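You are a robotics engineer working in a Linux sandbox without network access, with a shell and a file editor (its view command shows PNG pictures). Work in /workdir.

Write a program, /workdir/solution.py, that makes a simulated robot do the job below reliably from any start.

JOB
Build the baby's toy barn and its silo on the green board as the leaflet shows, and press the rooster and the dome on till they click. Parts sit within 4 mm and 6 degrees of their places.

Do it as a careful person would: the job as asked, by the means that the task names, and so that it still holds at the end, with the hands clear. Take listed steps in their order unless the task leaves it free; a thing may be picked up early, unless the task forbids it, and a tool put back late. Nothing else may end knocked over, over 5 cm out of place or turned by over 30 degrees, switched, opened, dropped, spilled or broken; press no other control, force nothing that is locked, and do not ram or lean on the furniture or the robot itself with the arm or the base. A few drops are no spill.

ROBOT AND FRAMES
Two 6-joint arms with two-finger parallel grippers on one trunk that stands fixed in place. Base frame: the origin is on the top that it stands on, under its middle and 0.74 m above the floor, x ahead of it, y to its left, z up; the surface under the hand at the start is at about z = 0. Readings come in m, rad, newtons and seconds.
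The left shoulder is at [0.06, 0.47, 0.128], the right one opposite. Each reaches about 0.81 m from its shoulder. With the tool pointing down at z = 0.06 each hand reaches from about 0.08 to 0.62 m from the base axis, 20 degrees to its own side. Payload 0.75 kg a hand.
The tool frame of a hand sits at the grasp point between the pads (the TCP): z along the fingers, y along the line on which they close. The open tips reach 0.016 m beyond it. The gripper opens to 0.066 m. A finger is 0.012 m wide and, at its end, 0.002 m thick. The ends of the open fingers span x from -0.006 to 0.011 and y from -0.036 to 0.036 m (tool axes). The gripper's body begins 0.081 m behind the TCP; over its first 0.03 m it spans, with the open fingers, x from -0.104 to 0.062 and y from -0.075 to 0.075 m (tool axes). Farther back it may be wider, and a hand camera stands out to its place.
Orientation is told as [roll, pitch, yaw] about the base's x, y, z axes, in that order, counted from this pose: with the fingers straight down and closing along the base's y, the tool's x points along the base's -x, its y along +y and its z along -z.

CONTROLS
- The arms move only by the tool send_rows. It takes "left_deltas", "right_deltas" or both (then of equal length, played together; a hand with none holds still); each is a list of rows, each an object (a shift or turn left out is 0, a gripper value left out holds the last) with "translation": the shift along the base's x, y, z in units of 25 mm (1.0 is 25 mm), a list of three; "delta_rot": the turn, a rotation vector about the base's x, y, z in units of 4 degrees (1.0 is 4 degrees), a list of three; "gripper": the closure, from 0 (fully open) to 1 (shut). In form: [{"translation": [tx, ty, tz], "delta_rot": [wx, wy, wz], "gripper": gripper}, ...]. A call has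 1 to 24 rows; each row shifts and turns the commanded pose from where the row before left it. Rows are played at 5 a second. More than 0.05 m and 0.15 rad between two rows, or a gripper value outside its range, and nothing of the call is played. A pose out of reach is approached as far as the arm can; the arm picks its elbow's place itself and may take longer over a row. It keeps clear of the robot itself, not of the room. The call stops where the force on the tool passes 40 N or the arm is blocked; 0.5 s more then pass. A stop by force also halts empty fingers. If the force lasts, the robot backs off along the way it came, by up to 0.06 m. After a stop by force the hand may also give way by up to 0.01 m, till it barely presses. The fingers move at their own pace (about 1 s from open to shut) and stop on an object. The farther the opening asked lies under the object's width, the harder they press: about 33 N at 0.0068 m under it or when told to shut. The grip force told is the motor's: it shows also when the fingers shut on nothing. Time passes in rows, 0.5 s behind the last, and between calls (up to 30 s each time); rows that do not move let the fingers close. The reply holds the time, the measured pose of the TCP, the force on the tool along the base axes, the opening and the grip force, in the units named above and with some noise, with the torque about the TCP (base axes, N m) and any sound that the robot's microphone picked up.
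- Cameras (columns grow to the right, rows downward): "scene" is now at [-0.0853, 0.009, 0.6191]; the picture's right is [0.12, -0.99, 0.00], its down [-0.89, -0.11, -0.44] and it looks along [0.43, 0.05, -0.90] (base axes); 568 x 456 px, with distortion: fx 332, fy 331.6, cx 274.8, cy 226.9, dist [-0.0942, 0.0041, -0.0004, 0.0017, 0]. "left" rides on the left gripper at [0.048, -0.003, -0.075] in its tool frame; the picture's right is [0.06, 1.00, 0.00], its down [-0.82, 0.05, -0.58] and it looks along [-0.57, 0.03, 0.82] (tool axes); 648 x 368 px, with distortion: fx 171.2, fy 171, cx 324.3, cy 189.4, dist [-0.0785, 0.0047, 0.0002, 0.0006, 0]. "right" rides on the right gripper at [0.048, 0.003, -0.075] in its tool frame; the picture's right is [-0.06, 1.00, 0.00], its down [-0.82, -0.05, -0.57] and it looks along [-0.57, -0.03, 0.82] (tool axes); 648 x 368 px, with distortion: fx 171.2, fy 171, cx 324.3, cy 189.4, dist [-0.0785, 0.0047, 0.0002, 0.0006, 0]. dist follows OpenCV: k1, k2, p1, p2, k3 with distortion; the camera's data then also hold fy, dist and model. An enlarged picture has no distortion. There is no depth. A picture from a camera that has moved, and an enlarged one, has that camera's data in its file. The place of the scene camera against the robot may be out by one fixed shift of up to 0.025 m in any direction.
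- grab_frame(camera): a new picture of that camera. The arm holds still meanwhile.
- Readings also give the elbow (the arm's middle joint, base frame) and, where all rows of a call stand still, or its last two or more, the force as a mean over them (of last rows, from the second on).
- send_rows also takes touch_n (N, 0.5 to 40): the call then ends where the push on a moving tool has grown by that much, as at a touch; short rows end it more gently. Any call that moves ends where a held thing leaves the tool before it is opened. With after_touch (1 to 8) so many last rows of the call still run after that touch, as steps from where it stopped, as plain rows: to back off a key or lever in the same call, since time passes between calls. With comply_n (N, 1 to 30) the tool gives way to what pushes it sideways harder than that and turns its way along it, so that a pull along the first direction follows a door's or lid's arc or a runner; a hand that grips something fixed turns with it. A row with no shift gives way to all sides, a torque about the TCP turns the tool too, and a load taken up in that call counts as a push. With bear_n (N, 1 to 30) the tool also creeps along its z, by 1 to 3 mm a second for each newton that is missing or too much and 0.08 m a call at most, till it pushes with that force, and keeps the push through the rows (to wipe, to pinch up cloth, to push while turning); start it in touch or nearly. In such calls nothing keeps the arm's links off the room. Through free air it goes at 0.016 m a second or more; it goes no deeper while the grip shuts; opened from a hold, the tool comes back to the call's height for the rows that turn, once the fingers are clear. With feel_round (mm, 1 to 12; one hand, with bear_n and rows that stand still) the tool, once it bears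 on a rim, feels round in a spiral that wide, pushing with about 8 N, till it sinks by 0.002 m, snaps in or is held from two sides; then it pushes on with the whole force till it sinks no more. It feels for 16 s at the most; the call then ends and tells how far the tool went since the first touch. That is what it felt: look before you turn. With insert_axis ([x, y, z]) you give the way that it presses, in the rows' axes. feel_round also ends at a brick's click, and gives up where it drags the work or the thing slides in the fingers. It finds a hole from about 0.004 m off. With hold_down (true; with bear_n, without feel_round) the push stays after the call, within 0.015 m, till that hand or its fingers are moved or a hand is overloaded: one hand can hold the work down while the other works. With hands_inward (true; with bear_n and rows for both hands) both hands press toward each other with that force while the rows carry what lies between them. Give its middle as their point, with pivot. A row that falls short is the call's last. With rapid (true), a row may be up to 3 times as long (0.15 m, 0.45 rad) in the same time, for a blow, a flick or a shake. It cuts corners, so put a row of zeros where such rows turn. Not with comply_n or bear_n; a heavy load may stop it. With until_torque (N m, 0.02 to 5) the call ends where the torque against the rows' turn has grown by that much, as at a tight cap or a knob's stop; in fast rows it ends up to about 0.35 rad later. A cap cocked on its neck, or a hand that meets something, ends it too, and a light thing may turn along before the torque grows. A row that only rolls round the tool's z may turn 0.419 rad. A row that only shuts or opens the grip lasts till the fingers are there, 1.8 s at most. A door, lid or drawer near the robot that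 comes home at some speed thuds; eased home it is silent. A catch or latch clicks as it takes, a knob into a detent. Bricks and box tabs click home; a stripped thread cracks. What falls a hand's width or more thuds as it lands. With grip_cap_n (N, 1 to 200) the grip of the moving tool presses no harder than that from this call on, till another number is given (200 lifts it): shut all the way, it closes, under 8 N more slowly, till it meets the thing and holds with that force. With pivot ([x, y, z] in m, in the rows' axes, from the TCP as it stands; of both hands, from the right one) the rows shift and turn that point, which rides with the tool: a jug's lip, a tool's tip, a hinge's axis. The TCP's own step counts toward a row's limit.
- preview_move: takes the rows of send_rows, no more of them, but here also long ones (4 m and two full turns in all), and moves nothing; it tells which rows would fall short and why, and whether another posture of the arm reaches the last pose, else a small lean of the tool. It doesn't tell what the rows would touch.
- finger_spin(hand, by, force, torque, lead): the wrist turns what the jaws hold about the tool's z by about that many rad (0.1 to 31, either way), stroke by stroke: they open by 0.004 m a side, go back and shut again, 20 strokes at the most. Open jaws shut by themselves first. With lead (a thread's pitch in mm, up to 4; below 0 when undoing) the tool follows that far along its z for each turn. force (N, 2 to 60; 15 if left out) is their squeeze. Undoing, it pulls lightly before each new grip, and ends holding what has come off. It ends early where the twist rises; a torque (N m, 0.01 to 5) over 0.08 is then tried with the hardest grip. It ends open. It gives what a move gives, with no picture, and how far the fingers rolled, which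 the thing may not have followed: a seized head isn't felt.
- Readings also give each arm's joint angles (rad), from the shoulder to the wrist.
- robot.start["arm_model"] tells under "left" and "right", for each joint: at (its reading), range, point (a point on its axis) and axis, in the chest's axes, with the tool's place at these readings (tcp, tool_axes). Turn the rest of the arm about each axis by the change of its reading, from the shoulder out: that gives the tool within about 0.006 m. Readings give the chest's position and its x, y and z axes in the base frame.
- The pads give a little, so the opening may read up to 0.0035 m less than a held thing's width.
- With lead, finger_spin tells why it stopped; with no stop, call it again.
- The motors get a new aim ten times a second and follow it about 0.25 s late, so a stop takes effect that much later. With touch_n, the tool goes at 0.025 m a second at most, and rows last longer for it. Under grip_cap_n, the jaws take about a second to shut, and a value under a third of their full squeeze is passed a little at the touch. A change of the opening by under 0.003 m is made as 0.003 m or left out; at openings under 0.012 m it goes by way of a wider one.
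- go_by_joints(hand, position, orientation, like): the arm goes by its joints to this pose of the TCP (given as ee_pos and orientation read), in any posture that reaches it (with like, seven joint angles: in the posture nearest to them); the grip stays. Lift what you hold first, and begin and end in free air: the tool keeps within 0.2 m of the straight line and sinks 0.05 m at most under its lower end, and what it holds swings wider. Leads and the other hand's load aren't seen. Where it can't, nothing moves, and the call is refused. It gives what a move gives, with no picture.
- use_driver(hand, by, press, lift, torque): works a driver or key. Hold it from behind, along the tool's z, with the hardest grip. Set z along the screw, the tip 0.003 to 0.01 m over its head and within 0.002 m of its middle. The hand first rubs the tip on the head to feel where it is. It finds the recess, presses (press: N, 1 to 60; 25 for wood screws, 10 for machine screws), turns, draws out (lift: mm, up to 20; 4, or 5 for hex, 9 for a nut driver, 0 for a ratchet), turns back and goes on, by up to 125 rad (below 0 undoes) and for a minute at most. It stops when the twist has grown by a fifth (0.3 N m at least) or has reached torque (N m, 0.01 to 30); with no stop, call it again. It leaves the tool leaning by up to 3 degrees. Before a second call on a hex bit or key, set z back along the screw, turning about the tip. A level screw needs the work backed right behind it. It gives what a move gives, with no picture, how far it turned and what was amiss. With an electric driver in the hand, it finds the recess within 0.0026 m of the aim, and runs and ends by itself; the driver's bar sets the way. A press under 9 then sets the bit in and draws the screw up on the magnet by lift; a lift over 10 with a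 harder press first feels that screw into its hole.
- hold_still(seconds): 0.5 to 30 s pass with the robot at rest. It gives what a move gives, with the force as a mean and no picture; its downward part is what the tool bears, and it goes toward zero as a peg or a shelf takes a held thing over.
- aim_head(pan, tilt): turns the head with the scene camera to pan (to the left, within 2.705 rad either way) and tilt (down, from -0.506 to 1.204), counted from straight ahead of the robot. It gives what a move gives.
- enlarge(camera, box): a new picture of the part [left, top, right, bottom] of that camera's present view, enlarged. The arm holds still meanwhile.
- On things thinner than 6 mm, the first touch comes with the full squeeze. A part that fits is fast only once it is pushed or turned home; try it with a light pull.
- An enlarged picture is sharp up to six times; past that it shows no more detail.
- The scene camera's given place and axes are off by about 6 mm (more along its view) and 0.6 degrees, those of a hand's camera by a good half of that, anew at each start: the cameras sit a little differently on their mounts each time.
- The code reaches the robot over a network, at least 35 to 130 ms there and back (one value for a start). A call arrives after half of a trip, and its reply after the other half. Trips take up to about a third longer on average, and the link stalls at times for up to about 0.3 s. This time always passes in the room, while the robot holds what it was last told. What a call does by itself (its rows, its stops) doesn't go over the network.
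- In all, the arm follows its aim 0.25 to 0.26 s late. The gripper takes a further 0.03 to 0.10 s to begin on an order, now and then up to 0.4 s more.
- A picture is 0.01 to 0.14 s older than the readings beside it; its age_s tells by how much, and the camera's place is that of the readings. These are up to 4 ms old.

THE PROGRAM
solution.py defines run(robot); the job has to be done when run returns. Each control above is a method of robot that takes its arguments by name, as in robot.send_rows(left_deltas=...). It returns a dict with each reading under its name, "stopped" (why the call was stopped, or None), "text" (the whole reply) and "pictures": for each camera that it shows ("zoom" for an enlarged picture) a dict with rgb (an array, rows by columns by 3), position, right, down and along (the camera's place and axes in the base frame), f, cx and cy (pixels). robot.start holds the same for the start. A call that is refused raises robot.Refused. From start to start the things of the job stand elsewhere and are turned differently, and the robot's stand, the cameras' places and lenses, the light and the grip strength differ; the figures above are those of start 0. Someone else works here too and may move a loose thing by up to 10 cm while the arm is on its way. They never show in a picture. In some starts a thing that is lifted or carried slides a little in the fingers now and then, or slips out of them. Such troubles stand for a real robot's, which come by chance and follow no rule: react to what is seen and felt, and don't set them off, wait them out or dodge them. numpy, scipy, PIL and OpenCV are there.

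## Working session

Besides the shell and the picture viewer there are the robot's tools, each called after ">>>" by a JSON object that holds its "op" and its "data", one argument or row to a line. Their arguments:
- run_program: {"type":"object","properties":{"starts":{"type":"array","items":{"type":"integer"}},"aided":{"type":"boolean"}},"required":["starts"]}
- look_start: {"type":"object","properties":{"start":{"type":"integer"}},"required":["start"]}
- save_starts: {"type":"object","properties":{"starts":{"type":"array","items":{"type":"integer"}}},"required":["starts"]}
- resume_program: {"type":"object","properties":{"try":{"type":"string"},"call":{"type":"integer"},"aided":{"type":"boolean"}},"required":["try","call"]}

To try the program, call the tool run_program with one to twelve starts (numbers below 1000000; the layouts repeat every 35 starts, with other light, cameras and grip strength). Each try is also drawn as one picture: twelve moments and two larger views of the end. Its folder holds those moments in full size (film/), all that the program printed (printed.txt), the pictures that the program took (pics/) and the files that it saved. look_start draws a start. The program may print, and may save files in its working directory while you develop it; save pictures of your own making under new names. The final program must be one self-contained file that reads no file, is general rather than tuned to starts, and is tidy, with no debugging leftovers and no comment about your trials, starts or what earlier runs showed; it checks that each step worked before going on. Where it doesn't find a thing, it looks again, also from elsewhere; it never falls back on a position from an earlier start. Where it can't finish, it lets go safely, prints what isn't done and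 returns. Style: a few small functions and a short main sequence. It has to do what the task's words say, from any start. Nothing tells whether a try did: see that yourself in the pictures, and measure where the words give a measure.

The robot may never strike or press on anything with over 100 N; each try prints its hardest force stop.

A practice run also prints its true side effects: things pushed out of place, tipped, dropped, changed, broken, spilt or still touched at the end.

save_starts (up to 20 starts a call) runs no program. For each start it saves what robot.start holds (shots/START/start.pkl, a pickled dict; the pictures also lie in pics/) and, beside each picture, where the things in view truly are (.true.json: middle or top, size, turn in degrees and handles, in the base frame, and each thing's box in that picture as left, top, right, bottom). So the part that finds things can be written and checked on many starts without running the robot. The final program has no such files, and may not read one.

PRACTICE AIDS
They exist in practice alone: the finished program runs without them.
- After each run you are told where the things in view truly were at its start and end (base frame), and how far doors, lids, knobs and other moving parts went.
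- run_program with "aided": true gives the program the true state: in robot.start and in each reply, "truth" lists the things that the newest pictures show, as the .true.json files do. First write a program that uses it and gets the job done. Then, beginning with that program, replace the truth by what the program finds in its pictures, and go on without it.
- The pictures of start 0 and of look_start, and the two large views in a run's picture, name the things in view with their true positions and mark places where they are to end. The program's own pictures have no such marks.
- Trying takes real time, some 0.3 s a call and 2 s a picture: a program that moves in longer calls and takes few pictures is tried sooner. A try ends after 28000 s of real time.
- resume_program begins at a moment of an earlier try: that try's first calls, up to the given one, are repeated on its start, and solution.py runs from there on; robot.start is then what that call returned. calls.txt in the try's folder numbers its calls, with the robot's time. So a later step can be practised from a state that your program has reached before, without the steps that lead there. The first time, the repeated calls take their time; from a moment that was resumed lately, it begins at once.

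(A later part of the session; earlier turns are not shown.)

```bash
cd /workdir && cat dev/p4_arm.py
```

```text
# ---------------------------------------------------------------- the arms

UPPER, CRANK, FORE, HAND = np.hypot(0.05955, 0.3), np.arctan2(0.05955, 0.3), 0.3, 0.19974
LIMITS = np.array([[-2.0, -1.75, CRANK + 0.15, -2.95, 0.2, -2.97], [2.0, 1.17, 3.03, 2.95, 2.14, 2.97]])
DOWN, SHOULDER, OPEN = pose(axes=np.diag([-1.0, 1, -1])), np.eye(6)[1], 66 * MM
GIVE = np.array([3, 3.8, 2.2, 9, 7, 10]) / 1000        # how far each joint yields, in rad per N m
FIRST_DOUBT = block_diag(spread((14, 14, 4), 0.3), 0.03 ** 2 * np.eye(6), 0.002 ** 2 * np.eye(2), spread(1.5, 0.6))
HAND_BOXES = ((-36, -76, -116), (36, 76, -81)), ((-114, -26, -142), (-30, 26, -90)), ((-36, -38, -235), (36, 38, -110))


class Mishap(Exception):
    """A step went wrong."""


def links(q):
    """Elbow, wrist and tool pose, from the shoulder, at these joint angles."""
    q = np.moveaxis(q, -1, 0)
    waist = about(Z, q[0])
    elbow = UPPER * (waist @ about(Y, q[1] + CRANK))[..., :3, 2]
    fore = waist @ about(Y, q[1] + q[2])
    wrist = elbow + FORE * fore[..., :3, 2]
    axes = (fore @ about(Z, q[3]) @ about(Y, q[4]) @ about(Z, q[5]))[..., :3, :3]
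    return elbow, wrist, pose(wrist + HAND * axes[..., 2], axes)


def angles(T):
    """The joint angles, elbow up, for tool poses from the shoulder; an arm that falls short is straight."""
    x, y, z = np.moveaxis(T[..., :3, 3] - HAND * T[..., :3, 2], -1, 0)
    waist = np.arctan2(y, x)
    bend = np.arccos(np.clip((x * x + y * y + z * z - UPPER ** 2 - FORE ** 2) / (2 * UPPER * FORE), -1, 1))
    lean = np.arctan2(np.hypot(x, y), z) - np.arctan2(FORE * np.sin(bend), UPPER + FORE * np.cos(bend))
    M = about(Y, -lean - bend) @ about(Z, -waist) @ T
    return np.stack([waist, lean - CRANK, bend + CRANK, np.arctan2(M[..., 1, 2], M[..., 0, 2]),
                     np.arccos(np.clip(M[..., 2, 2], -1, 1)), np.arctan2(M[..., 2, 1], -M[..., 2, 0])], -1)


def leeway(q):
    """How far each joint is from its stops, and the wrist from the waist's axis, in shares of what is ample."""
    reach = UPPER * np.sin(q[..., 1:2] + CRANK) + FORE * np.sin(q[..., 1:2] + q[..., 2:3])
    joints = (np.minimum(q - LIMITS[0], LIMITS[1] - q) - 0.03) / [0.2, 0.2, 0.45, 0.5, 0.5, 0.25]
    return np.concatenate([joints, (reach - 0.08) / 0.06], -1)


def loads(q):
    """Roughly the torque (N m) that the arm's own weight puts on each joint."""
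    q = np.moveaxis(q, -1, 0)
    up, across = np.cos(q[1] + q[2]), np.sin(q[1] + q[2])
    wrist = 0.88 * (across * np.cos(q[4]) + up * np.cos(q[3]) * np.sin(q[4]))
    roll = -0.88 * across * np.sin(q[3]) * np.sin(q[4])
    pitch = 0.88 * (up * np.sin(q[4]) + across * np.cos(q[3]) * np.cos(q[4]))
    elbow = 3.75 * across + wrist
    return np.stack([0 * elbow, 6.15 * np.sin(q[1] + CRANK) + elbow, elbow, roll, pitch, 0 * elbow], -1)


def lag(q, ways):
    """By how much the command has to lead joints that move these ways (-1 to 1), for friction and weight."""
    torques = loads(q)
    friction = [2.9, 0, 0, 2.2, 4.6, 3.3] + abs(torques) * [0, 2.8, 1.75, 0, 0, 0]
    return (ways * friction - torques * [0, 3.2, 1.9, 9, 6.5, 0]) / 1000


def hand_balls(*openings):
    """Balls (x, y, z, radius) that fill the gripper at each of these openings, in the tool's axes."""
    finger = [(x, 24, -62, 19) for x in (-8, 11)]
    for z in (15, 10, 4, -4, -14, -27, -42):
        share = (16 - z) / 61
        radius = 1 + 11 * share
        finger += [(x, 5 * share + radius, z, radius)
                   for x in np.linspace(-2.1 - 22 * share + radius, 7.8 + 14 * share - radius, 3)]
    finger = np.vstack([np.array(finger) * MM + [0, opening / 2, 0, 0] for opening in openings])
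    body = [(x, y, -96, 21) for x in (-14, 14) for y in (-56, -28, 0, 28, 56)]
    body += [(0, 0, -128, 40), (0, 0, -165, 35), (-84, 0, -116, 32), (-48, 0, -120, 26), (50, 0, -80, 15)]
    return np.vstack([finger, finger * [1, -1, 1, 1], np.array(body) * MM])


def solid(*boxes):
    shape = Shape()
    for low, high in boxes:
        shape.block(box(low, high))
    return shape


def camera_pose(picture):
    axes = np.c_[picture["right"], picture["down"], picture["along"]]
    return pose(picture["position"], Rotation.from_matrix(axes).as_matrix())


class Arm:
    """One arm: its readings, its command, and what has been learnt of where its hand truly is."""

    def __init__(self, robot, name):
        self.robot, self.name, self.side = robot, name, 1 if name == "left" else -1
        self.shoulder = pose((0.06, 0.47 * self.side, 0.128))
        self.home = np.array([0, -0.6, 1.75, 0, 1.8, 0])
        self.hand = Frame(np.eye(4), shape=solid(*HAND_BOXES))
        self.fingers = [Frame(np.eye(4), self.hand, finger_shape(side)) for side in (1, -1)]
        self.forearm = Frame(np.eye(4), shape=solid(((-42, -36, -330), (42, 36, 35))))
        self.upper = Frame(np.eye(4), shape=solid(((-45, -45, -55), (45, 45, 320))))
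        self.foot = Frame(self.shoulder, shape=foot_shape())
        self.snags = []                 # the joint angles at which something has gone wrong
        self.errors = np.zeros(20)      # of the base (6), the joints (6), their sag (2) and the tool (6)
        self.doubt = FIRST_DOUBT.copy()
        self.held, self.gripped, self.pinch = None, None, 0.0       # a part, with its pose and width as it was gripped
        self.clicked, self.bias = False, np.zeros(6)
        self.adrift = False             # whether the robot has cut a move short, and counts on from there
        self.skew = np.zeros(6)         # from the tool's reading to what the camera's data tell, which is steadier
        self.read(robot.start)
        self.mount = inverse(self.shoulder @ links(self.joints)[2]) @ camera_pose(robot.start["pictures"][name])
        self.camera = Frame(self.mount.copy(), self.hand)

    # -- where the hand is

    @property
    def away(self):
        return bool(abs(self.joints - self.home).max() > 0.1)

    def base(self, errors):
        return moved(self.shoulder, errors[:6])

    def slack(self, q, errors):
        return errors[6:12] + (loads(q) - [0, 6, 3.5, 0, 0, 0]) * np.r_[0, errors[12:14], 0, 0, 0]

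    def pose_at(self, q, errors=None):
        e = self.errors if errors is None else errors
        return self.base(e) @ links(q + self.slack(q, e))[2] @ moved(np.eye(4), e[14:])

    def joints_for(self, T):
        e = self.errors
        q = angles(inverse(self.base(e)) @ T @ inverse(moved(np.eye(4), e[14:])))
        return q - self.slack(q, e)

    def balls(self, q, *openings):
        """Balls that fill the arm at these joint angles: their middles and their radii."""
        q = q + self.slack(q, self.errors)
        elbow, wrist, tool = links(q)
        corner = UPPER * np.cos(CRANK) * (about(Z, q[..., 0]) @ about(Y, q[..., 1]))[..., None, :3, 2]
        hand, shares = hand_balls(*openings), np.linspace(0, 1, 7)[:, None]
        middles = np.concatenate([carry(tool, hand[:, :3]), corner * shares[3:],
                                  elbow[..., None, :] * (1 - shares) + wrist[..., None, :] * shares], -2)
        return carry(self.base(self.errors), middles), np.r_[hand[:, 3], np.array([25, 25, 42, 48, 55] + [42] * 6) * MM]

    def load(self, q):
        """Points on the held part at these joint angles; the tool's middle if there is none."""
        points = carry(self.held.T, self.held.shape.edges[::7, :3]) if self.held else np.zeros((1, 3))
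        return carry(self.pose_at(q), points)

    def note(self, told):
        """Takes in a reading of the tool's pose. The hand's place grows less sure as it travels."""
        q = angles(inverse(self.shoulder) @ told)
        way = np.abs(q - getattr(self, "joints", q)).max()
        self.doubt[14:, 14:] += spread(0.6, 0.2) * min(way, 1)
        self.joints, self.hand.T = q, self.pose_at(q)
        self.forearm.T = pose(carry(self.hand.T, -HAND * Z)) @ about(Z, q[0]) @ about(Y, q[1] + q[2])
        self.upper.T = self.shoulder @ about(Z, q[0]) @ about(Y, q[1] + CRANK / 2)

    def note_camera(self, picture):
        self.skew = gap(camera_pose(picture) @ inverse(self.mount), self.told)
        self.note(moved(self.told, self.skew))

    def read(self, reply):
        axes = Rotation.from_euler("xyz", reply[self.name + "_orientation"]).as_matrix()
        self.told = pose(reply[self.name + "_ee_pos"], axes) @ DOWN
        self.note(moved(self.told, self.skew))
        self.width, self.force = reply[self.name + "_width"], np.array(reply[self.name + "_contact_force"])
        self.clicked |= any(line.startswith("heard") and ("snap" in line or "click" in line)
                            for line in reply["text"].splitlines())
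        for side, finger in zip((1, -1), self.fingers):
            finger.T = pose(side * self.width / 2 * Y)

    def in_grip(self, scale=1.0):
        """The held part with the play that it has between the pads, where the rooster's round foot may roll."""
        part, roll = self.held, 4 * scale * (self.held.name == "rooster" and self.pinch > 10 * MM)
        between_pads = play(part, self.hand.T, (2 * scale, 0.2, 2 * scale), (0.4, 4 * scale, 0.4))
        return {part: between_pads + play(part, part.world, 0, (0, 0, roll))}

    def hand_doubt(self):
        """The uncertainty of the hand's pose, and how that pose follows the arm's errors."""
        T = self.pose_at(self.joints)
        slopes = np.array([gap(self.pose_at(self.joints, self.errors + 1e-5 * e), T) for e in np.eye(20)]).T * 1e5
        return slopes @ self.doubt @ slopes.T, slopes

    def learn(self, left):
        """Corrects the arm's errors by the hand's pose as it was fitted, with the uncertainty that is left."""
        before, slopes = self.hand_doubt()
        gain = self.doubt @ slopes.T @ np.linalg.inv(before)
        self.errors = self.errors + gain @ gap(self.hand.T, self.pose_at(self.joints))
        self.doubt = self.doubt - gain @ (before - left) @ gain.T
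        self.doubt[14:, 14:] += spread(0.3, 0.1)
        self.hand.T, self.foot.T = self.pose_at(self.joints), self.base(self.errors)

    # -- moving

    def sync(self):
        """Makes sure of the commanded pose, by giving it anew."""
        aim = self.joints + lag(self.joints, 0)
        command = self.shoulder @ links(aim)[2]
        turns = Rotation.from_matrix((command @ DOWN)[:3, :3]).as_euler("xyz")
        try:
            self.read(self.robot.go_by_joints(hand=self.name, position=list(command[:3, 3]), orientation=list(turns)))
        except self.robot.Refused as reason:
            print(f"The {self.name} arm's command is only estimated:", reason)
        self.aim, self.command, self.bias, self.adrift = aim, command, np.zeros(6), False

    def send(self, aims, opening=None):
        """Commands these joint angles in turn, a row or as many as it takes for each."""
        rows = []
        for aim in aims:
            T = self.shoulder @ links(aim)[2]
            step = gap(T, self.command)
            count = 1 + int(max(np.linalg.norm(step[:3]) / 0.049, np.linalg.norm(step[3:]) / 0.149))
            step = step / count
            rows += [{"translation": list(step[:3] / 0.025), "delta_rot": list(step[3:] / (4 * DEG))}] * count
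            self.aim, self.command = aim, T
        if opening is not None:
            rows[0] = dict(rows[0], gripper=float(np.clip(1 - opening / OPEN, 0, 1)))
        for first in range(0, len(rows), 24):
            reply = self.robot.send_rows(**{self.name + "_deltas": rows[first:first + 24]})
            self.read(reply)
            self.adrift |= "out of reach" in reply["text"]
            if reply["stopped"]:
                self.aim, self.command = self.joints, moved(self.told, self.skew)
                raise Mishap(f"the {self.name} arm was stopped: {reply['stopped']}")

    def follow(self, waypoints, pace, opening=None):
        """Goes through joint angles at about this many metres a row, easing in and out."""
        path = np.vstack([self.joints, waypoints])
        fine = np.concatenate([np.linspace(a, b, 8, endpoint=False) for a, b in zip(path, path[1:])] + [path[-1:]])
        poses = links(fine)[2]
        steps = np.array([gap(b, a) for a, b in zip(poses, poses[1:])])
        way = np.r_[0, np.cumsum(np.linalg.norm(steps.reshape(-1, 2, 3), axis=2).dot(np.diag([1, 0.27])).max(1))]
        count = int(way[-1] / pace) + 1
        marks = np.cumsum([0, 0.5] + [1] * (count - 1) + [0.35, 0.15])
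        path = np.array([np.interp(marks / marks[-1] * way[-1], way, q) for q in fine.T]).T
        ways = np.tanh((path[1:] - path[np.maximum(np.arange(len(path) - 1) - 2, 0)]) / 0.003)
        self.send(path[1:] + lag(path[1:], ways) + self.bias, opening)
        self.bias = 0.7 * self.bias + 0.4 * np.clip(path[-1] - self.joints, -0.015, 0.015)

    def slide(self, goal, pace=12 * MM):
        """Moves the hand straight to a pose, or as far as its joints allow."""
        start = self.hand.T
        q = self.joints_for(np.array([moved(start, share * gap(goal, start)) for share in np.linspace(0.2, 1, 5)]))
        q = q[np.cumprod(leeway(q).min(-1) > min(leeway(self.joints).min(), 0) - 0.1) > 0]
        if len(q):
            self.follow(q, pace)

    def settle(self, goal, frame, shift, angle, tries=16):
        """Nudges the joints, a pulse at a time, till a frame on the hand is this near (mm, degrees) to a pose."""
        weights = np.linalg.inv(np.sqrt(spread(shift, angle))) @ block_diag(goal[:3, :3].T, goal[:3, :3].T)
        for _ in range(tries):
            miss = weights @ gap(goal, frame.world)
            ride = inverse(self.hand.T) @ frame.world
            slopes = weights @ np.array([gap(self.pose_at(self.joints + 1e-4 * e) @ ride, frame.world)
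                                         for e in np.eye(6)]).T * 1e4
            step = np.linalg.solve(slopes.T @ slopes + np.diag([9, 9, 9, 4, 4, 2]) * 1e4, slopes.T @ miss)
            if abs(slopes @ step).max() < 1:
                break
            q = self.joints + step
            pulse = lag(q, np.tanh(step / 0.0008)) + np.clip(0.7 * step, -0.006, 0.006)
            self.send(q + self.bias + [pulse, lag(q, 0)])
            self.bias += 0.3 * np.clip(q - self.joints, -0.01, 0.01)

    def grasp_for(self, frame, T):
        """The pose of the hand at which a frame on it has this pose."""
        return T @ inverse(frame.world) @ self.hand.T

    def arc(self, q, height):
        """The joint angles at which the shoulder alone has raised the hand by this much from q."""
        return q - SHOULDER * height / np.hypot(*links(q)[2][:2, 3])

    def sink(self, depth):
        """Lowers the hand by the shoulder alone, which leaves the other joints as they were set."""
        q, aim = self.joints, self.aim.copy()
        aim[1] = (q + lag(q, 1))[1] + self.bias[1]
        self.send([aim + self.arc(q, -share * depth) - q for share in (0.3, 0.7, 1, 1)])

    def push(self, frame, goal, force):
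        """Leads a frame on the hand to a pose, and beyond it by what makes it press straight down with a force."""
        q, ride = self.joints_for(self.grasp_for(frame, goal)), inverse(self.hand.T) @ frame.world
        drops = np.array([(goal - self.pose_at(q + 1e-4 * e) @ ride)[2, 3] for e in np.eye(6)]) * 1e4
        self.send([q + lag(q, np.tanh(drops / 0.1)) + self.bias + GIVE * drops * force] * 2)

    def grip(self, opening):
        self.send([self.aim] * 3, opening)
```

```bash
cd /workdir && cat dev/p5_plan.py
```

```text
# ---------------------------------------------------------------- planning

BACK = 55 * MM                          # how far along the fingers a hand comes in and draws back
LIFTS = np.array([15, 30, 45]) * MM     # a part is lifted straight up through these heights
HOVER, GAP = 32 * MM, 4 * MM            # heights over a mouth: to arrive, and to take aim
WAY_IN = pose(np.outer([-BACK, -BACK / 2, -BACK / 5, 0], Z))
DETOUR, TIGHT = 2.0, 15.0               # how awkward it is to change hands, and to go without a margin

# One carry of a part: who takes it and how, and the spot where it then rests on the table, if any.
Leg = namedtuple("Leg", "cost part arm grasp width spot")
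price = attrgetter("cost")


def hold(x, z, width, depth, lean, facing=0, tip=0, cost=0):
    """A way to grip a part, with its point (x, 0, z) between the pads, this deep: the tool's pose, width and cost."""
    axes = about(X, tip * DEG) @ about(Z, facing * DEG) @ about(Y, lean * DEG) @ DOWN
    pad = pose(np.array([-2.5, 0, depth - 16]) * MM)
    return pose(np.array([x, 0, z]) * MM) @ axes @ pad, width * MM, cost + (lean / 45) ** 2


class Kind:
    """How a kind of part is handled."""

    def __init__(self, turns, entry, patience, holds):
        self.turns = about(Z, np.arange(turns) * 2 * np.pi / turns)     # the turns that leave it as it was
        self.entry = entry * MM                                         # how far it slides into its place
        self.patience = patience                                        # past this cost it may rest on the table
        self.holds, self.widths, self.costs = map(np.array, zip(*holds))


def leans(most):
    return range(-most, most + 1, 12)


def wall_kind(end, spots, *more):
    """A wall is held near its top. One that leans on something can also be fetched by an end."""
    holds = [hold(x, 70, 6, 13, lean, cost=abs(x) / 25) for x in spots for lean in leans(72)]
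    holds += [hold(side * end, z, 6, 6, side * lean, cost=8)
              for side in (1, -1) for z in (45, 65) for lean in (45, 60, 75)]
    return Kind(2, 85, np.inf, holds + list(more))


def door_kind():
    """The door wall can be fetched by its lintel even if it lies flat."""
    lintel = [hold(0, 71, 26, 2, lean, 0, tip, 10) for tip in (90, -90) for lean in leans(12)]
    return wall_kind(55, (0, 22, -22, 46, -46), *lintel)


def rooster_kind():
    """The rooster is held by its faces or by its foot, or at a pinch between its sole and its back."""
    holds = [hold(0, 27, 5, 6, lean, facing) for facing in (0, 180) for lean in leans(84)]
    holds += [hold(0, 6, 18, 5, side * lean, facing, cost=-1)
              for facing in (90, -90) for side in (1, -1) for lean in range(52, 125, 8)]
    holds += [hold(-1.2, 18, 36, 3.5, lean, facing, tip, 10)
              for facing in (0, 180) for tip in (90, -90) for lean in leans(36)]
    return Kind(1, 11, 14, holds)


def drum_kind():
    """A drum is held by its side. One that has rolled away can also be fetched by its ends."""
    holds = [hold(0, 34, 50, 9, lean) for lean in leans(60)]
    return Kind(18, 108, 3, holds + [hold(0, 24, 48, -8, 0, 0, tip, 6) for tip in (90, -90)])


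def post_kind():
    return Kind(4, 14, 20, [hold(0, z, 20, 12, lean, cost=(82 - z) / 25) for z in (82, 48) for lean in leans(96)])


def roof_kind():
    return Kind(2, 6, 3, [hold(0, 75, 30, 8, lean, facing) for facing in (0, 90) for lean in leans(60)])


def dome_kind():
    """The dome is held by its skirt: from above, or from below if it lies upside down."""
    holds = [hold(0, 8.5, 52, 4.5, lean) for lean in leans(60)]
    return Kind(18, 12, 5, holds + [hold(0, 6, 52, 5, lean, tip=180) for lean in leans(36)])


KINDS = {"post": post_kind(), "end wall": wall_kind(33, (0, 22, -22)), "door wall": door_kind(), "roof": roof_kind(),
         "window wall": wall_kind(55, (0, 22, -22, 46, -46)), "rooster": rooster_kind(), "drum": drum_kind(),
         "dome": dome_kind()}


def passes(part):
    """Whether a part may go from hand to hand. The dome does so only to be turned over."""
    return part.world[2, 2] < 0 if part.name == "dome" else part.name not in ("roof", "drum")


def ajar(width):
    """How wide the fingers open for a part."""
    return min(width + 18 * MM, OPEN)


def clearance(middles, radii, things):
    """The least room between each set of balls and the things."""
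    room = np.full(middles.shape[:-1], 0.06)
    radii = np.broadcast_to(radii, room.shape)
    for thing in things:
        local = carry(inverse(thing.world), middles)
        corners = np.vstack(thing.shape.corners)
        near = ((local > corners.min(0) - 0.08) & (local < corners.max(0) + 0.08)).all(-1)
        for planes in thing.shape.blocks if near.any() else ():
            room[near] = np.minimum(room[near], (local[near] @ planes[:, :3].T + planes[:, 3]).max(1) - radii[near])
    return room.min(-1)


def between(first, second):
    """The least room between two sets of balls."""
    (a, r), (b, s) = first, second
    squares = (a * a).sum(-1)[..., None] + (b * b).sum(-1)[..., None, :] - 2 * a @ b.swapaxes(-1, -2)
    return (np.sqrt(np.maximum(squares, 0)) - r[:, None] - s).min((-1, -2))


def strain(arm, poses, width, things):
    """How awkward each series of tool poses is for an arm among things; infinite where it can't be done."""
    q = arm.joints_for(poses)
    spare = leeway(q).min(-2)
    able = (spare.min(-1) > -0.06) & (np.ptp(q, axis=-2).max(-1) < 1)
    result = np.full(able.shape, np.inf)
    if able.any():
        middles, radii = arm.balls(q[able], width, ajar(width))
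        heights = middles[..., 2] - radii + np.where(radii < 5 * MM, 8 * MM, 0)
        room = np.minimum(clearance(middles, radii, things), heights.min(-1)).min(-1)
        cost = 2 * (np.maximum(1 - spare[able], 0) ** 2).sum(-1) + 4 * np.maximum(1 - room / (22 * MM), 0) ** 2
        cost += 7 * np.maximum((1 - q[able][..., 2].min(-1)) / 0.6, 0) ** 2      # a stretched arm steers badly
        cost += sum(3 * np.exp(-((q[able] - snag) ** 2).sum(-1).min(-1) / 0.1) for snag in arm.snags)
        cost += TIGHT * ((room < 3 * MM) | (spare[able].min(-1) < 0))
        result[able] = np.where(room > 0, cost, np.inf)
    return result


def visit(grasps, heights):
    """The tool poses of a visit to each grasp: along the fingers, and straight above it."""
    grasps = grasps[..., None, :, :]
    return np.concatenate([grasps @ WAY_IN, raised(grasps, heights)], -3)


def free_holds(part):
    """Which holds leave the hand clear of the part itself."""
    kind, still = KINDS[part.name], [Frame(np.eye(4), shape=part.shape)]
    balls = [hand_balls(width + 9 * MM) for width in kind.widths]
    return np.array([clearance(carry(h, b[:, :3]), b[:, 3], still) > MM for h, b in zip(kind.holds, balls)])


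def grasp_costs(arm, part, T, heights, things):
    """For each hold of a part at this pose: how awkward its best turn is, and that turn."""
    kind = KINDS[part.name]
    costs = np.full((len(kind.holds), len(kind.turns)), np.inf)
    for width in set(kind.widths):
        chosen = (kind.widths == width) & free_holds(part)
        costs[chosen] = strain(arm, visit(T @ kind.turns @ kind.holds[chosen, None], heights), width, things)
    return costs.min(1) + kind.costs / 2, kind.turns[costs.argmin(1)]


def entry_depth(part, goal):
    """How far a part slides into this place: not at all on the table, and in a base up to its top."""
    height = goal[2, 3]
    if height < BASE_TOP / 2:
        return 0 if height < 3 * MM else BASE_TOP - height
    return PEG_TOP - height if part.name == "drum" else KINDS[part.name].entry


def entry_heights(part, goal):
    return np.linspace(0, entry_depth(part, goal) + HOVER, 6)[1:]


def hand_room(given, taken, widths):
    """The least room between two hands on one part, as either one comes or goes."""
    first, second = (hand_balls(ajar(width)) for width in widths)
    return min(between((carry(a, first[:, :3]), first[:, 3]), (carry(b, second[:, :3]), second[:, 3])).min()
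               for a, b in ((given @ WAY_IN, taken), (given, taken @ WAY_IN)))


def meeting(giver, given, taker, taken, widths, things):
    """The best pose of a part in the air for it to pass from one hold to another: its awkwardness and the pose."""
    a, b = given[:3, 2], taken[:3, 2]
    facing = Rotation.align_vectors([-Z, taker.side * Y], [unit(a + b), unit(a - b)])[0].as_matrix()
    swings = Rotation.from_rotvec(RANDOM.normal(0, [0.25, 0.35, 0.35], (80, 3))).as_matrix()
    poses = pose(RANDOM.uniform([0.22, -0.15, 0.24], [0.42, 0.15, 0.38], (80, 3)), swings @ facing)
    poses, hands = poses @ pose(-given[:3, 3]), list(zip((giver, taker), (given, taken), widths))
    costs = sum(strain(arm, (poses @ grasp)[:, None] @ WAY_IN, width, things) for arm, grasp, width in hands)
    costs += 1 - poses[:, 2, 2] / 2
    for best in np.argsort(costs)[:6]:
        balls = [arm.balls(arm.joints_for(poses[best] @ grasp), ajar(width)) for arm, grasp, width in hands]
        if between(*balls) > 7 * MM:
            return costs[best], poses[best]
    return np.inf, None


def best_handover(part, giver, grasps, taker, goal, things):
    """Of the giver's grasps (cost, pose on the part, width), the best to pass the part on for its goal.

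    Gives the whole cost, the grasp's number, the part's pose in the air, the taker's grasp and its width.
    """
    kind = KINDS[part.name]
    places = grasp_costs(taker, part, goal, entry_heights(part, goal), things)[0]
    pairs = sorted((cost + places[j], i, j) for i, (cost, _, _) in enumerate(grasps) for j in range(len(places)))
    best, effort = (np.inf,), 0
    for cost, i, j in pairs:
        if cost + 0.5 >= best[0] or effort > 25:
            break
        given, widths = grasps[i][1], (grasps[i][2], kind.widths[j])
        for taken in kind.turns @ kind.holds[j]:
            if taken[:3, 2] @ given[:3, 2] < np.cos(50 * DEG) and (room := hand_room(given, taken, widths)) > 7 * MM:
                more, T = meeting(giver, given, taker, taken, widths, things)
                more, effort = more + 4 * max(1 - room / (25 * MM), 0) ** 2, effort + (0.1 if T is None else 1)
                if cost + more < best[0]:
                    best = cost + more, i, T, taken, widths[1]
    return best


def best_carry(arms, part, start, goal, things):
    """The best leg by which one hand carries a part from pose to pose."""
    kind, legs = KINDS[part.name], []
    for arm in arms:
        costs, turns = grasp_costs(arm, part, start, LIFTS, things)
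        costs = costs + grasp_costs(arm, part, goal, entry_heights(part, goal), things)[0]
        i = costs.argmin()
        legs.append(Leg(costs[i], part, arm, turns[i] @ kind.holds[i], kind.widths[i], None))
    return min(legs, key=price)


def best_leg(arms, part, goal, things):
    """The best leg to a goal, in one hand or from hand to hand."""
    kind, legs = KINDS[part.name], [best_carry(arms, part, part.world, goal, things)]
    for giver, taker in (arms, arms[::-1]) if passes(part) and legs[0].cost > DETOUR + 1 else ():
        costs, turns = grasp_costs(giver, part, part.world, LIFTS, things)
        grasps = list(zip(costs, turns @ kind.holds, kind.widths))
        cost, *way = best_handover(part, giver, grasps, taker, goal, things)
        if way:
            legs.append(Leg(cost + DETOUR, part, giver, *grasps[way[0]][1:], None))
    return min(legs, key=price)


def free_spots(part, things):
    """Poses on the table, clear of other things, those first that are near both arms."""
    spots = pose(RANDOM.uniform([0.08, -0.4, 0], [0.48, 0.3, 0], (400, 3))) @ about(Z, RANDOM.uniform(0, 7, 400))
    room = clearance(carry(spots, part.shape.edges[::20, :3]), 0, things)
    far = np.hypot(spots[:, 0, 3], abs(spots[:, 1, 3]) + 0.47)
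    return [spots[i] for i in np.argsort(far - 3 * room) if room[i] > 30 * MM]


def best_way(arms, part, goal, things):
    """The best leg to a goal, or to a spot on the table from which the part is better taken there."""
    kind, legs = KINDS[part.name], [best_leg(arms, part, goal, things)]
    for spot in free_spots(part, things)[:24:4] if legs[0].cost > kind.patience else ():
        more = DETOUR + best_carry(arms, part, spot, goal, things).cost
        if more < min(legs, key=price).cost:
            leg = best_leg(arms, part, spot, things)
            legs.append(leg._replace(cost=leg.cost + more, spot=spot))
    for spot in free_spots(part, things)[:24:4] if np.isinf(min(legs, key=price).cost) else ():
        spot = spot @ pose(-part.place * [1, 1, 0]) @ part.world
        leg = best_carry(arms, part, part.world, spot, things)
        legs.append(leg._replace(cost=leg.cost + 10 * DETOUR, spot=spot))
    return min(legs, key=price)


def twins(part):
    """The poses that a part may be said to have: a post or a drum on its side can be stood on either end."""
    end_for_end = pose(part.shape.edges[:, 2].max() * Z) @ about(X, np.pi)
    return [part.T, part.T @ end_for_end] if part.name in ("post", "drum") and abs(part.world[2, 2]) < 0.5 else [part.T]


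def route(arm, goal, opening, things, other):
    """Joint angles by which an arm, with what it holds, keeps clear on its way to the goal."""
    still = other.balls(other.joints, other.width)

    def room(q):
        (middles, radii), load = arm.balls(q, opening, arm.width), arm.load(q)
        middles, radii = np.concatenate([middles, load], -2), np.r_[radii, np.zeros(load.shape[-2])]
        return np.min([clearance(middles, radii, things), (middles[..., 2] - radii).min(-1),
                       between((middles, radii), still) - 10 * MM, (leeway(q)[..., 6] + 0.5) * 0.06], axis=0)

    ends = np.array([arm.joints, goal])
    at_ends, best = room(ends), (-np.inf, None)
    for attempt in range(400):
        vias = ends + RANDOM.normal(0, 0.004 * np.clip(attempt - 8, 0, 130), (2, 6))
        vias[:, 1] -= RANDOM.uniform(0, min(0.06 * attempt, 0.6), 2)
        path = np.vstack([ends[0], np.clip(vias, *LIMITS), goal])
        q = np.concatenate([np.linspace(a, b, int(abs(a - b).max() / 0.035) + 2) for a, b in zip(path, path[1:])])
        places = links(q)[2][:, None, :3, 3]
        wanted, rooms = (at_ends - 4 * MM + 0.15 * np.linalg.norm(places - places[[0, -1], 0], axis=-1)).min(1), room(q)
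        best = best_of([best, (rooms[rooms < wanted].min(initial=1), path[1:])])
        if best[0] > max(35 - 0.25 * attempt, 4) * MM:
            break
    return best[1] if best[0] > 4 * MM else None
```

```bash
cd /workdir && cat dev/p6_bench.py
```

```text
# ---------------------------------------------------------------- seeing where things are

HEAD_TILT, PACE = 0.95, 36 * MM
COLOURS = {"board": GREEN, "stand": RED, "holder": WHITE, "roof": GREY, "drum": BLUE, "dome": WHITE,
           "rooster": YELLOW, "post": WHITE, "window wall": RED, "end wall": RED, "door wall": RED}
CONTENTS = {"stand": [(name, (0, y, 8)) for name, y in
                      (("door wall", -75), ("end wall", -25), ("end wall", 25), ("window wall", 75))],
            "holder": [("post", (0, y, 5)) for y in (-84, -28, 28, 84)]}
FRAMEWORK = ("post", "window wall", "end wall", "door wall")     # the parts that the roof covers
SIDES = {"rooster": (100, -100, 0), "post": (90, 0), "drum": (0, 90), "dome": (0, 180), "roof": (0, 122, -122),
         **dict.fromkeys(("window wall", "end wall", "door wall"), (90, 0, 20, 40, 60))}


class Unfinished(Exception):
    """The job can't be carried on."""


def new_group(name):
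    """A thing of this name, followed by what stands in it."""
    root = Frame(np.eye(4), None, SHAPES[name], name)
    return [root] + [Frame(pose(np.array(p) * MM), root, SHAPES[n], n) for n, p in CONTENTS.get(name, ())]


def corners_of(things, margin=0.0):
    points = np.vstack([thing.corners for thing in things])
    return np.vstack([points + margin * MM * step for step in np.vstack([np.eye(3), -np.eye(3)])])


def resting_poses(root):
    """The ways in which a thing may lie on the table."""
    tipped = about(X, np.array(SIDES.get(root.name, [0])) * DEG)
    lowest = carry(tipped, np.vstack(root.shape.corners))[..., 2].min(1)
    yaws = about(Z, np.arange(0, 180 if root.name in ("post", "roof", "drum") else 360, 10) * DEG)
    return [yaw @ T for T in raised(tipped, -lowest)
            for yaw in yaws[:1 if root.name in ("drum", "dome") and abs(T[2, 2]) > 0.9 else None]]


class Bench:
    """The robot and what it knows of the things before it."""

    def __init__(self, robot):
        self.robot, self.arms = robot, [Arm(robot, "left"), Arm(robot, "right")]
        self.level, self.head = np.eye(4), np.eye(4)        # the head camera's error, and its pose as told
        self.things, self.board = [Frame(np.eye(4), shape=fixtures_shape())] + [arm.foot for arm in self.arms], None
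        self.lost = []                                      # the things to be found, each with what it carries
        self.clicked = set()                                # the names of the parts that have clicked

    def other(self, arm):
        return self.arms[arm is self.arms[0]]

    def but(self, *parts):
        return [thing for thing in self.things if thing not in parts]

    def on(self, *frames):
        return [thing for thing in self.things if any(thing.rides_on(frame) for frame in frames)]

    def placed(self, name):
        return [thing for thing in self.on(self.board) if thing.name == name]

    def screens(self):
        """All that may hide a thing."""
        return self.things + [f for arm in self.arms for f in (arm.hand, arm.forearm, arm.upper, *arm.fingers)]

    # -- pictures

    def view(self, arm, points=None):
        """A picture by an arm's camera, or by the head's for None, enlarged round the points if they are in sight."""
        name = arm.name if arm else "scene"
        lens = self.robot.start["pictures"][name]
        size = np.array(lens["rgb"].shape[1::-1])
        low, high = np.zeros(2), size
        if points is not None:
            local = carry(inverse(arm.camera.world if arm else self.level @ self.head), points)
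            slopes = local[:, :2] / np.maximum(local[:, 2:], 0.01)
            squares = np.minimum((slopes ** 2).sum(1, keepdims=True), 5)
            pixels = slopes * (1 + squares * (lens["dist"][0] + squares * lens["dist"][1])) * lens["f"]
            pixels += [lens["cx"], lens["cy"]]
            low, high = np.maximum(pixels.min(0) - 7, 0), np.minimum(pixels.max(0) + 7, size)
            if (high - low).min() < 16:
                return None
            span = size * np.clip(((high - low) / size).max(), 1 / 6, 1)
            low = np.clip((low + high - span) / 2, 0, size - span)
            high = low + span
        picture = self.robot.enlarge(camera=name, box=[int(round(v)) for v in (*low, *high)])["pictures"]["zoom"]
        if arm:
            arm.note_camera(picture)
            return View(picture, arm.camera)
        self.head = camera_pose(picture)
        return View(picture, Frame(self.level @ self.head))

    def turn_head(self, pan):
        self.robot.aim_head(pan=pan, tilt=HEAD_TILT)
        return self.view(None)

    def look(self, arm, loose, points):
        """Fits the hands at work, and the loose frames (frame: covariance), to pictures of these points.

        The first loose frame is the landmark, unless it is in the hand. If it is gone, nothing is learnt.
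        """
        arms = [arm] + [other for other in self.arms if other is not arm and other.away]
        seen = {eye: view for eye in [None] + arms if (view := self.view(eye, points))}
        views, screens = list(seen.values()), self.screens()
        priors = {**{eye.hand: eye.hand_doubt()[0] for eye in arms}, **loose}
        anchors = {frame: frame.T.copy() for frame in priors}
        free = [frame for frame in loose if not frame.rides_on(arm.hand)]
        for eye, view in seen.items() if free else ():
            frame, more = (eye.hand, spread(1 if None in seen else 4, 0.2)) if eye else (free[0], 0)
            search([view], self.on(*free), screens, frame, priors[frame] + more)
        for frame, prior in loose.items():
            for share in (1, 0.1) if prior[:3, :3].trace() > (3 * MM) ** 2 else (1,):
                search(views, self.on(frame), screens, frame, prior * share, rounds=5, tries=200)
        left = refine(views, self.on(*loose), screens, priors, anchors)
        if free and (self.denies(views, free[0]) or None in seen and self.denies([seen[None]], free[0], 60)):
            for frame in priors:
                frame.T = anchors[frame]
            if free[0].name in KINDS and free[0].parent is None:
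                self.seek(views, free[0], [free[0].T] * 2, lambda scale: {free[0]: spread(2 * scale, scale)})
            raise Mishap(f"the {free[0].name} is not where it was")
        for eye in arms:
            eye.learn(left[eye.hand])
            if eye.held in loose:
                self.seek(views, eye.held, [eye.held.T, eye.gripped], eye.in_grip)
        return views

    def seek(self, views, part, starts, doubt):
        """Seeks a part farther afield if the pictures bear it out badly: from these poses, with a growing doubt."""
        screens, middle = self.screens(), np.vstack(part.shape.corners).mean(0)
        share, count = support(views, part, screens)
        fits = [(share * count / (count + 30) + 0.08, part.T)]
        for scale, part.T in itertools.product((2, 4, 4, 8, 8), starts) if share < 0.7 else ():
            prior = doubt(scale)
            for narrowing in (1, 0.1):
                search(views, [part], screens, part, prior[part] * narrowing)
            refine(views, [part], screens, prior)
            share, count = support(views, part, screens)
            far = min(np.linalg.norm(carry(part.T - T, middle)) for T in starts)
            fits.append((share * count / (count + 30) - 5 * far, part.T))
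            if share > 0.8:
                break
        part.T = best_of(fits)[1]

    def shows(self, views, thing):
        """Whether the pictures bear out that a thing is where it is thought to be."""
        share, count = support(views, thing, self.screens())
        return share > 0.45 and count > 15

    def denies(self, views, thing, least=30):
        """Whether the pictures show the place of a thing, but not the thing."""
        share, count = support(views, thing, self.screens())
        return share < 0.35 and count > least

    # -- finding things

    def match(self, view, group, prior):
        """Fits a thing, with what it carries, to one picture. Gives the share of their edges that are found."""
        screens = self.screens() + [thing for thing in group if thing not in self.things]
        search([view], group, screens, group[0], prior)
        refine([view], group, screens, {group[0]: prior})
        shares, counts = np.array([support([view], thing, screens) for thing in group]).T
        return shares @ counts / (counts.sum() + 25)

    def spot(self, group, wide, arm):
        """Looks for a thing, with what it carries, in a wide picture and then closely. Tells if it is there."""
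        root, tried = group[0], []
        root.parent, members = None, group[1:] if root.name in CONTENTS else [root]
        bases = [thing for thing in self.things if thing.name in BASES and root.haunts and root.name not in BASES]
        known = [thing for thing in self.but(*bases) if thing.name]
        recipe = root, members or [root], COLOURS[root.name] if members else WOOD, resting_poses(root), known, bases
        haunts = [(haunt.world, spread(4, 2)) for haunt in root.haunts]
        level = spread((7, 7, 4 if self.board else 18), (0.6, 0.6, 6))
        priors = [level] + [spread((10, 10, 10), (8, 8, 8))] * bool(haunts)      # what fell may lean on something
        for T in [T for T, _ in haunts] + guesses(wide, *recipe):
            if len(tried) == 4 + len(haunts) or any(np.linalg.norm(T[:3, 3] - place) < 0.06 for place in tried):
                continue
            tried.append(T[:3, 3])
            root.world = T
            close, fits = self.view(arm, corners_of(group, 20)), []
            for rest, doubt in haunts + list(itertools.product(guesses(close, *recipe)[:5], priors)) if close else ():
                root.T = rest
                share = self.match(close, group, doubt) - 4 * doubt[3, 3]
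                share -= 0.08 * min(sum(np.linalg.norm(root.place - place) < 0.012 for place in root.missed), 3)
                fits.append((share - 0.03 * (root.T - rest)[2, 3] ** 2 / doubt[2, 2], root.T))
            if fits and best_of(fits)[0] > 0.5:
                root.T = best_of(fits)[1]
                root.attach(next((h.parent for h in root.haunts if np.linalg.norm(h.place - root.place) < 0.015), None))
                self.things += group
                return True
        return False

    def outlooks(self):
        """Wide pictures of the table: by the head, turned this way and that, and then by the hands."""
        for pan in (0, -0.55, 0.55):
            yield self.turn_head(pan), None
        for arm in self.arms[::-1] if self.board else ():
            places = [(x, y * arm.side, 0) for x, y in ((0.08, 0.66), (0.36, 0.55), (0.42, 0.15), (0.12, 0.15))]
            for place in [group[0].haunts[0].place for group in self.lost if group[0].haunts] + places:
                q, costs = self.viewpoints(arm, np.array(place))
                if len(q):
                    self.travel(arm, q[costs.argmin()])
                    yield self.view(arm), arm
            self.go_home(arm)

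    def find(self):
        """Finds the things that are lost, each with what it carries."""
        for wide, arm in self.outlooks() if self.lost else ():
            self.lost = [group for group in self.lost if not self.spot(group, wide, arm)]
            if not self.lost:
                break
        self.turn_head(0)
        if self.lost:
            raise Mishap("not found: " + ", ".join(group[0].name for group in self.lost))

    def forget(self, thing):
        """Counts a thing as lost, with what it carries."""
        group = [thing] + [rider for rider in self.on(thing) if rider is not thing]
        if not any(thing.parent is arm.hand for arm in self.arms):
            thing.haunts = (Frame(thing.T, thing.parent),) + thing.haunts[-1:]
            thing.missed += (thing.place,)
        thing.attach(None)
        self.things, self.lost = self.but(*group), self.lost + [group]

    def find_board(self):
        """Finds the board, and by it how the head camera stands over the table."""
        self.lost = [new_group("board")]
        board = self.lost[0][0]
        self.find()
        flat = pose(board.place * [1, 1, 0]) @ about(Z, heading(board.world))
        self.level, board.T, self.board = flat @ inverse(board.T), flat, board

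    def find_fixture(self, name, xs, ys):
        """Finds a thing that stands about these places, facing the robot, so as to keep clear of it."""
        thing, wide, fits = new_group(name)[0], self.view(None), []
        for x, y in itertools.product(xs, ys):
            thing.T = pose((x, y, 0)) @ about(Z, -90 * DEG)
            for share in (1, 0.1):
                score = search([wide], [thing], [], thing, spread((30, 40, 3), (0.1, 0.1, 10)) * share, 5, 200)
            fits.append((score, thing.T))
        score, thing.T = best_of(fits)
        note('FIXTURE', name, score, thing.place * 1000, heading(thing.T) / DEG)
        if score > 0.3:
            self.things.append(thing)

    def find_wall(self):
        """Finds where the table ends on the left, and keeps the arms from the wall and the window sill there."""
        view, ys = self.turn_head(0.6), np.arange(0.54, 0.9, 0.005)
        pixels = view.project(np.array([[(x, y, 0) for y in ys] for x in np.arange(0.45, 0.75, 0.02)]))[0]
        tones = cv2.remap(view.tones, pixels.astype(np.float32), None, cv2.INTER_LINEAR)
        warmth = np.median(tones[..., 1] - tones[..., 2], axis=0)
        edge = ys[2:-2][np.argmax(warmth[:-4] - warmth[4:])]
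        wall = solid(((-900, -5, 0), (900, 200, 900)), ((-900, -70, 420), (-200, 0, 900)))
        self.things.append(Frame(pose(edge * Y), shape=wall))

    def take_stock(self):
        """Looks at everything again, and finds what is no longer where it was."""
        for root in [thing for thing in self.things if thing.parent is None and thing.name in COLOURS]:
            group = self.on(root)
            if (root.name not in CONTENTS or len(group) > 1) and (view := self.view(None, corners_of(group, 10))):
                before = root.T
                self.match(view, group, spread((2, 2, 0.5), (0.1, 0.1, 1)))
                shut_in = FRAMEWORK if root is self.board and self.placed("roof") else ()
                gone = [thing for thing in group if thing.name not in shut_in and self.denies([view], thing)]
                root.T = before if root in gone else root.T
                for thing in [root] if root in gone else gone[::-1]:
                    self.forget(thing)
        self.find()

    # -- moving about

    def way(self, arm, q, opening=None):
        return route(arm, q, arm.width if opening is None else opening, self.but(arm.held), self.other(arm))

    def travel(self, arm, q, opening=None):
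        """Takes an arm to these joint angles; the other one makes room if it has to and can."""
        way, other = self.way(arm, q, opening), self.other(arm)
        if way is None and other.away and (aside := self.way(other, other.home)) is not None:
            other.follow(aside, PACE)
            way = self.way(arm, q, opening)
        if way is None:
            raise Mishap(f"the {arm.name} arm has no clear way")
        arm.follow(way, PACE, opening)
        note('   travel off %.1f' % (np.linalg.norm(arm.pose_at(q)[:3, 3] - arm.hand.place) / MM))
        if arm.adrift:
            arm.sync()
            arm.follow([q], PACE)

    def go_home(self, arm):
        if arm.away:
            self.travel(arm, arm.home)

    def viewpoints(self, arm, place, distances=(0.3, 0.34), lean=0.9, lowest=0.2):
        """Joint angles from which an arm's camera looks at a place, and how awkward each set is."""
        yaws, leans, distances = RANDOM.uniform([-np.pi, -0.3, distances[0]], [np.pi, lean, distances[1]], (600, 3)).T
        poses = pose(place) @ about(Z, yaws) @ about(Y, -leans) @ pose(np.outer(distances, Z)) @ DOWN
        poses = poses @ about(Y, 0.17) @ pose(-arm.mount[:3, 3])
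        q = arm.joints_for(poses)
        costs = strain(arm, poses[:, None], OPEN, self.but(arm.held)) + 20 * np.maximum(lowest - poses[:, 2, 3], 0)
        if arm.held:
            costs += TIGHT * (clearance(arm.load(q), 0, self.but(arm.held)) < 40 * MM)
        return q[costs < TIGHT], (costs + 0.2 * abs(q[:, 5]))[costs < TIGHT]

    def stand_by(self, arm, way):
        """Puts the other camera where it sees the held part from the side, clear of the hand's way (poses)."""
        other, part = self.other(arm), arm.held
        points = carry(raised(part.world, -HOVER), part.shape.edges[::12, :3])
        place = np.r_[part.place[:2], part.place[2] - HOVER + 15 * MM]
        q, costs = self.viewpoints(other, place, (0.18, 0.5), 1.35, 0.1)
        eyes, balls = (other.pose_at(q) @ other.camera.T)[:, :3, 3], other.balls(q, other.width)
        costs = costs + 4 * (1 - abs(unit(eyes - place) @ arm.hand.T[:3, 1])) + 5 * np.linalg.norm(eyes - place, axis=1)
        sight = np.linspace(place, self.head[:3, 3], 12), np.linspace(50, 0, 12) * MM
        costs += between(balls, sight) < 0
        middles, radii = arm.balls(arm.joints_for(way), OPEN)
        busy = np.vstack([*middles, points]), np.r_[np.tile(radii, len(way)), np.zeros(len(points))]
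        screens, choices = self.but(part) + [arm.hand, arm.forearm, arm.upper], []
        for i in np.argsort(costs):
            if len(choices) < 15 and between((balls[0][i], balls[1]), busy) > 50 * MM:
                hid = np.any([hidden(eyes[i], points, screen, 0) for screen in screens], axis=0).mean()
                choices.append((costs[i] + 6 * hid, i))
        for _, i in sorted(choices)[:5]:
            if (way := self.way(other, q[i])) is not None:
                return other.follow(way, PACE)

    def find_fingers(self, arm):
        """Learns how the camera sits on the hand, by the open fingertips."""
        views, prior = [self.view(arm, carry(arm.hand.T, box((-8, -42, -14), (16, 42, 20)) * MM))], spread(4, 0.01)
        search(views, arm.fingers, [], arm.camera, prior)
        refine(views, arm.fingers, [], {arm.camera: prior})

    def survey(self, arm, count):
        """Measures the board, the parts on it and an arm's errors, by that arm's camera from so many sides."""
        loose = {self.board: spread(0.5, 0.1)}
        loose.update({part: spread(1.5, 1.5) for part in self.on(self.board) if part is not self.board})
        q, costs = self.viewpoints(arm, self.board.place)
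        for _ in range(min(count, len(q))):
            best = q[costs.argmin()]
            costs += 3 * np.exp(-((q - best) ** 2).sum(1) / 0.6)
            self.travel(arm, best)
            self.look(arm, loose, corners_of(loose))
        self.go_home(arm)

    def calibrate(self, arm):
        """Learns an arm's errors afresh."""
        arm.doubt = FIRST_DOUBT.copy()
        self.survey(arm, 4)
```

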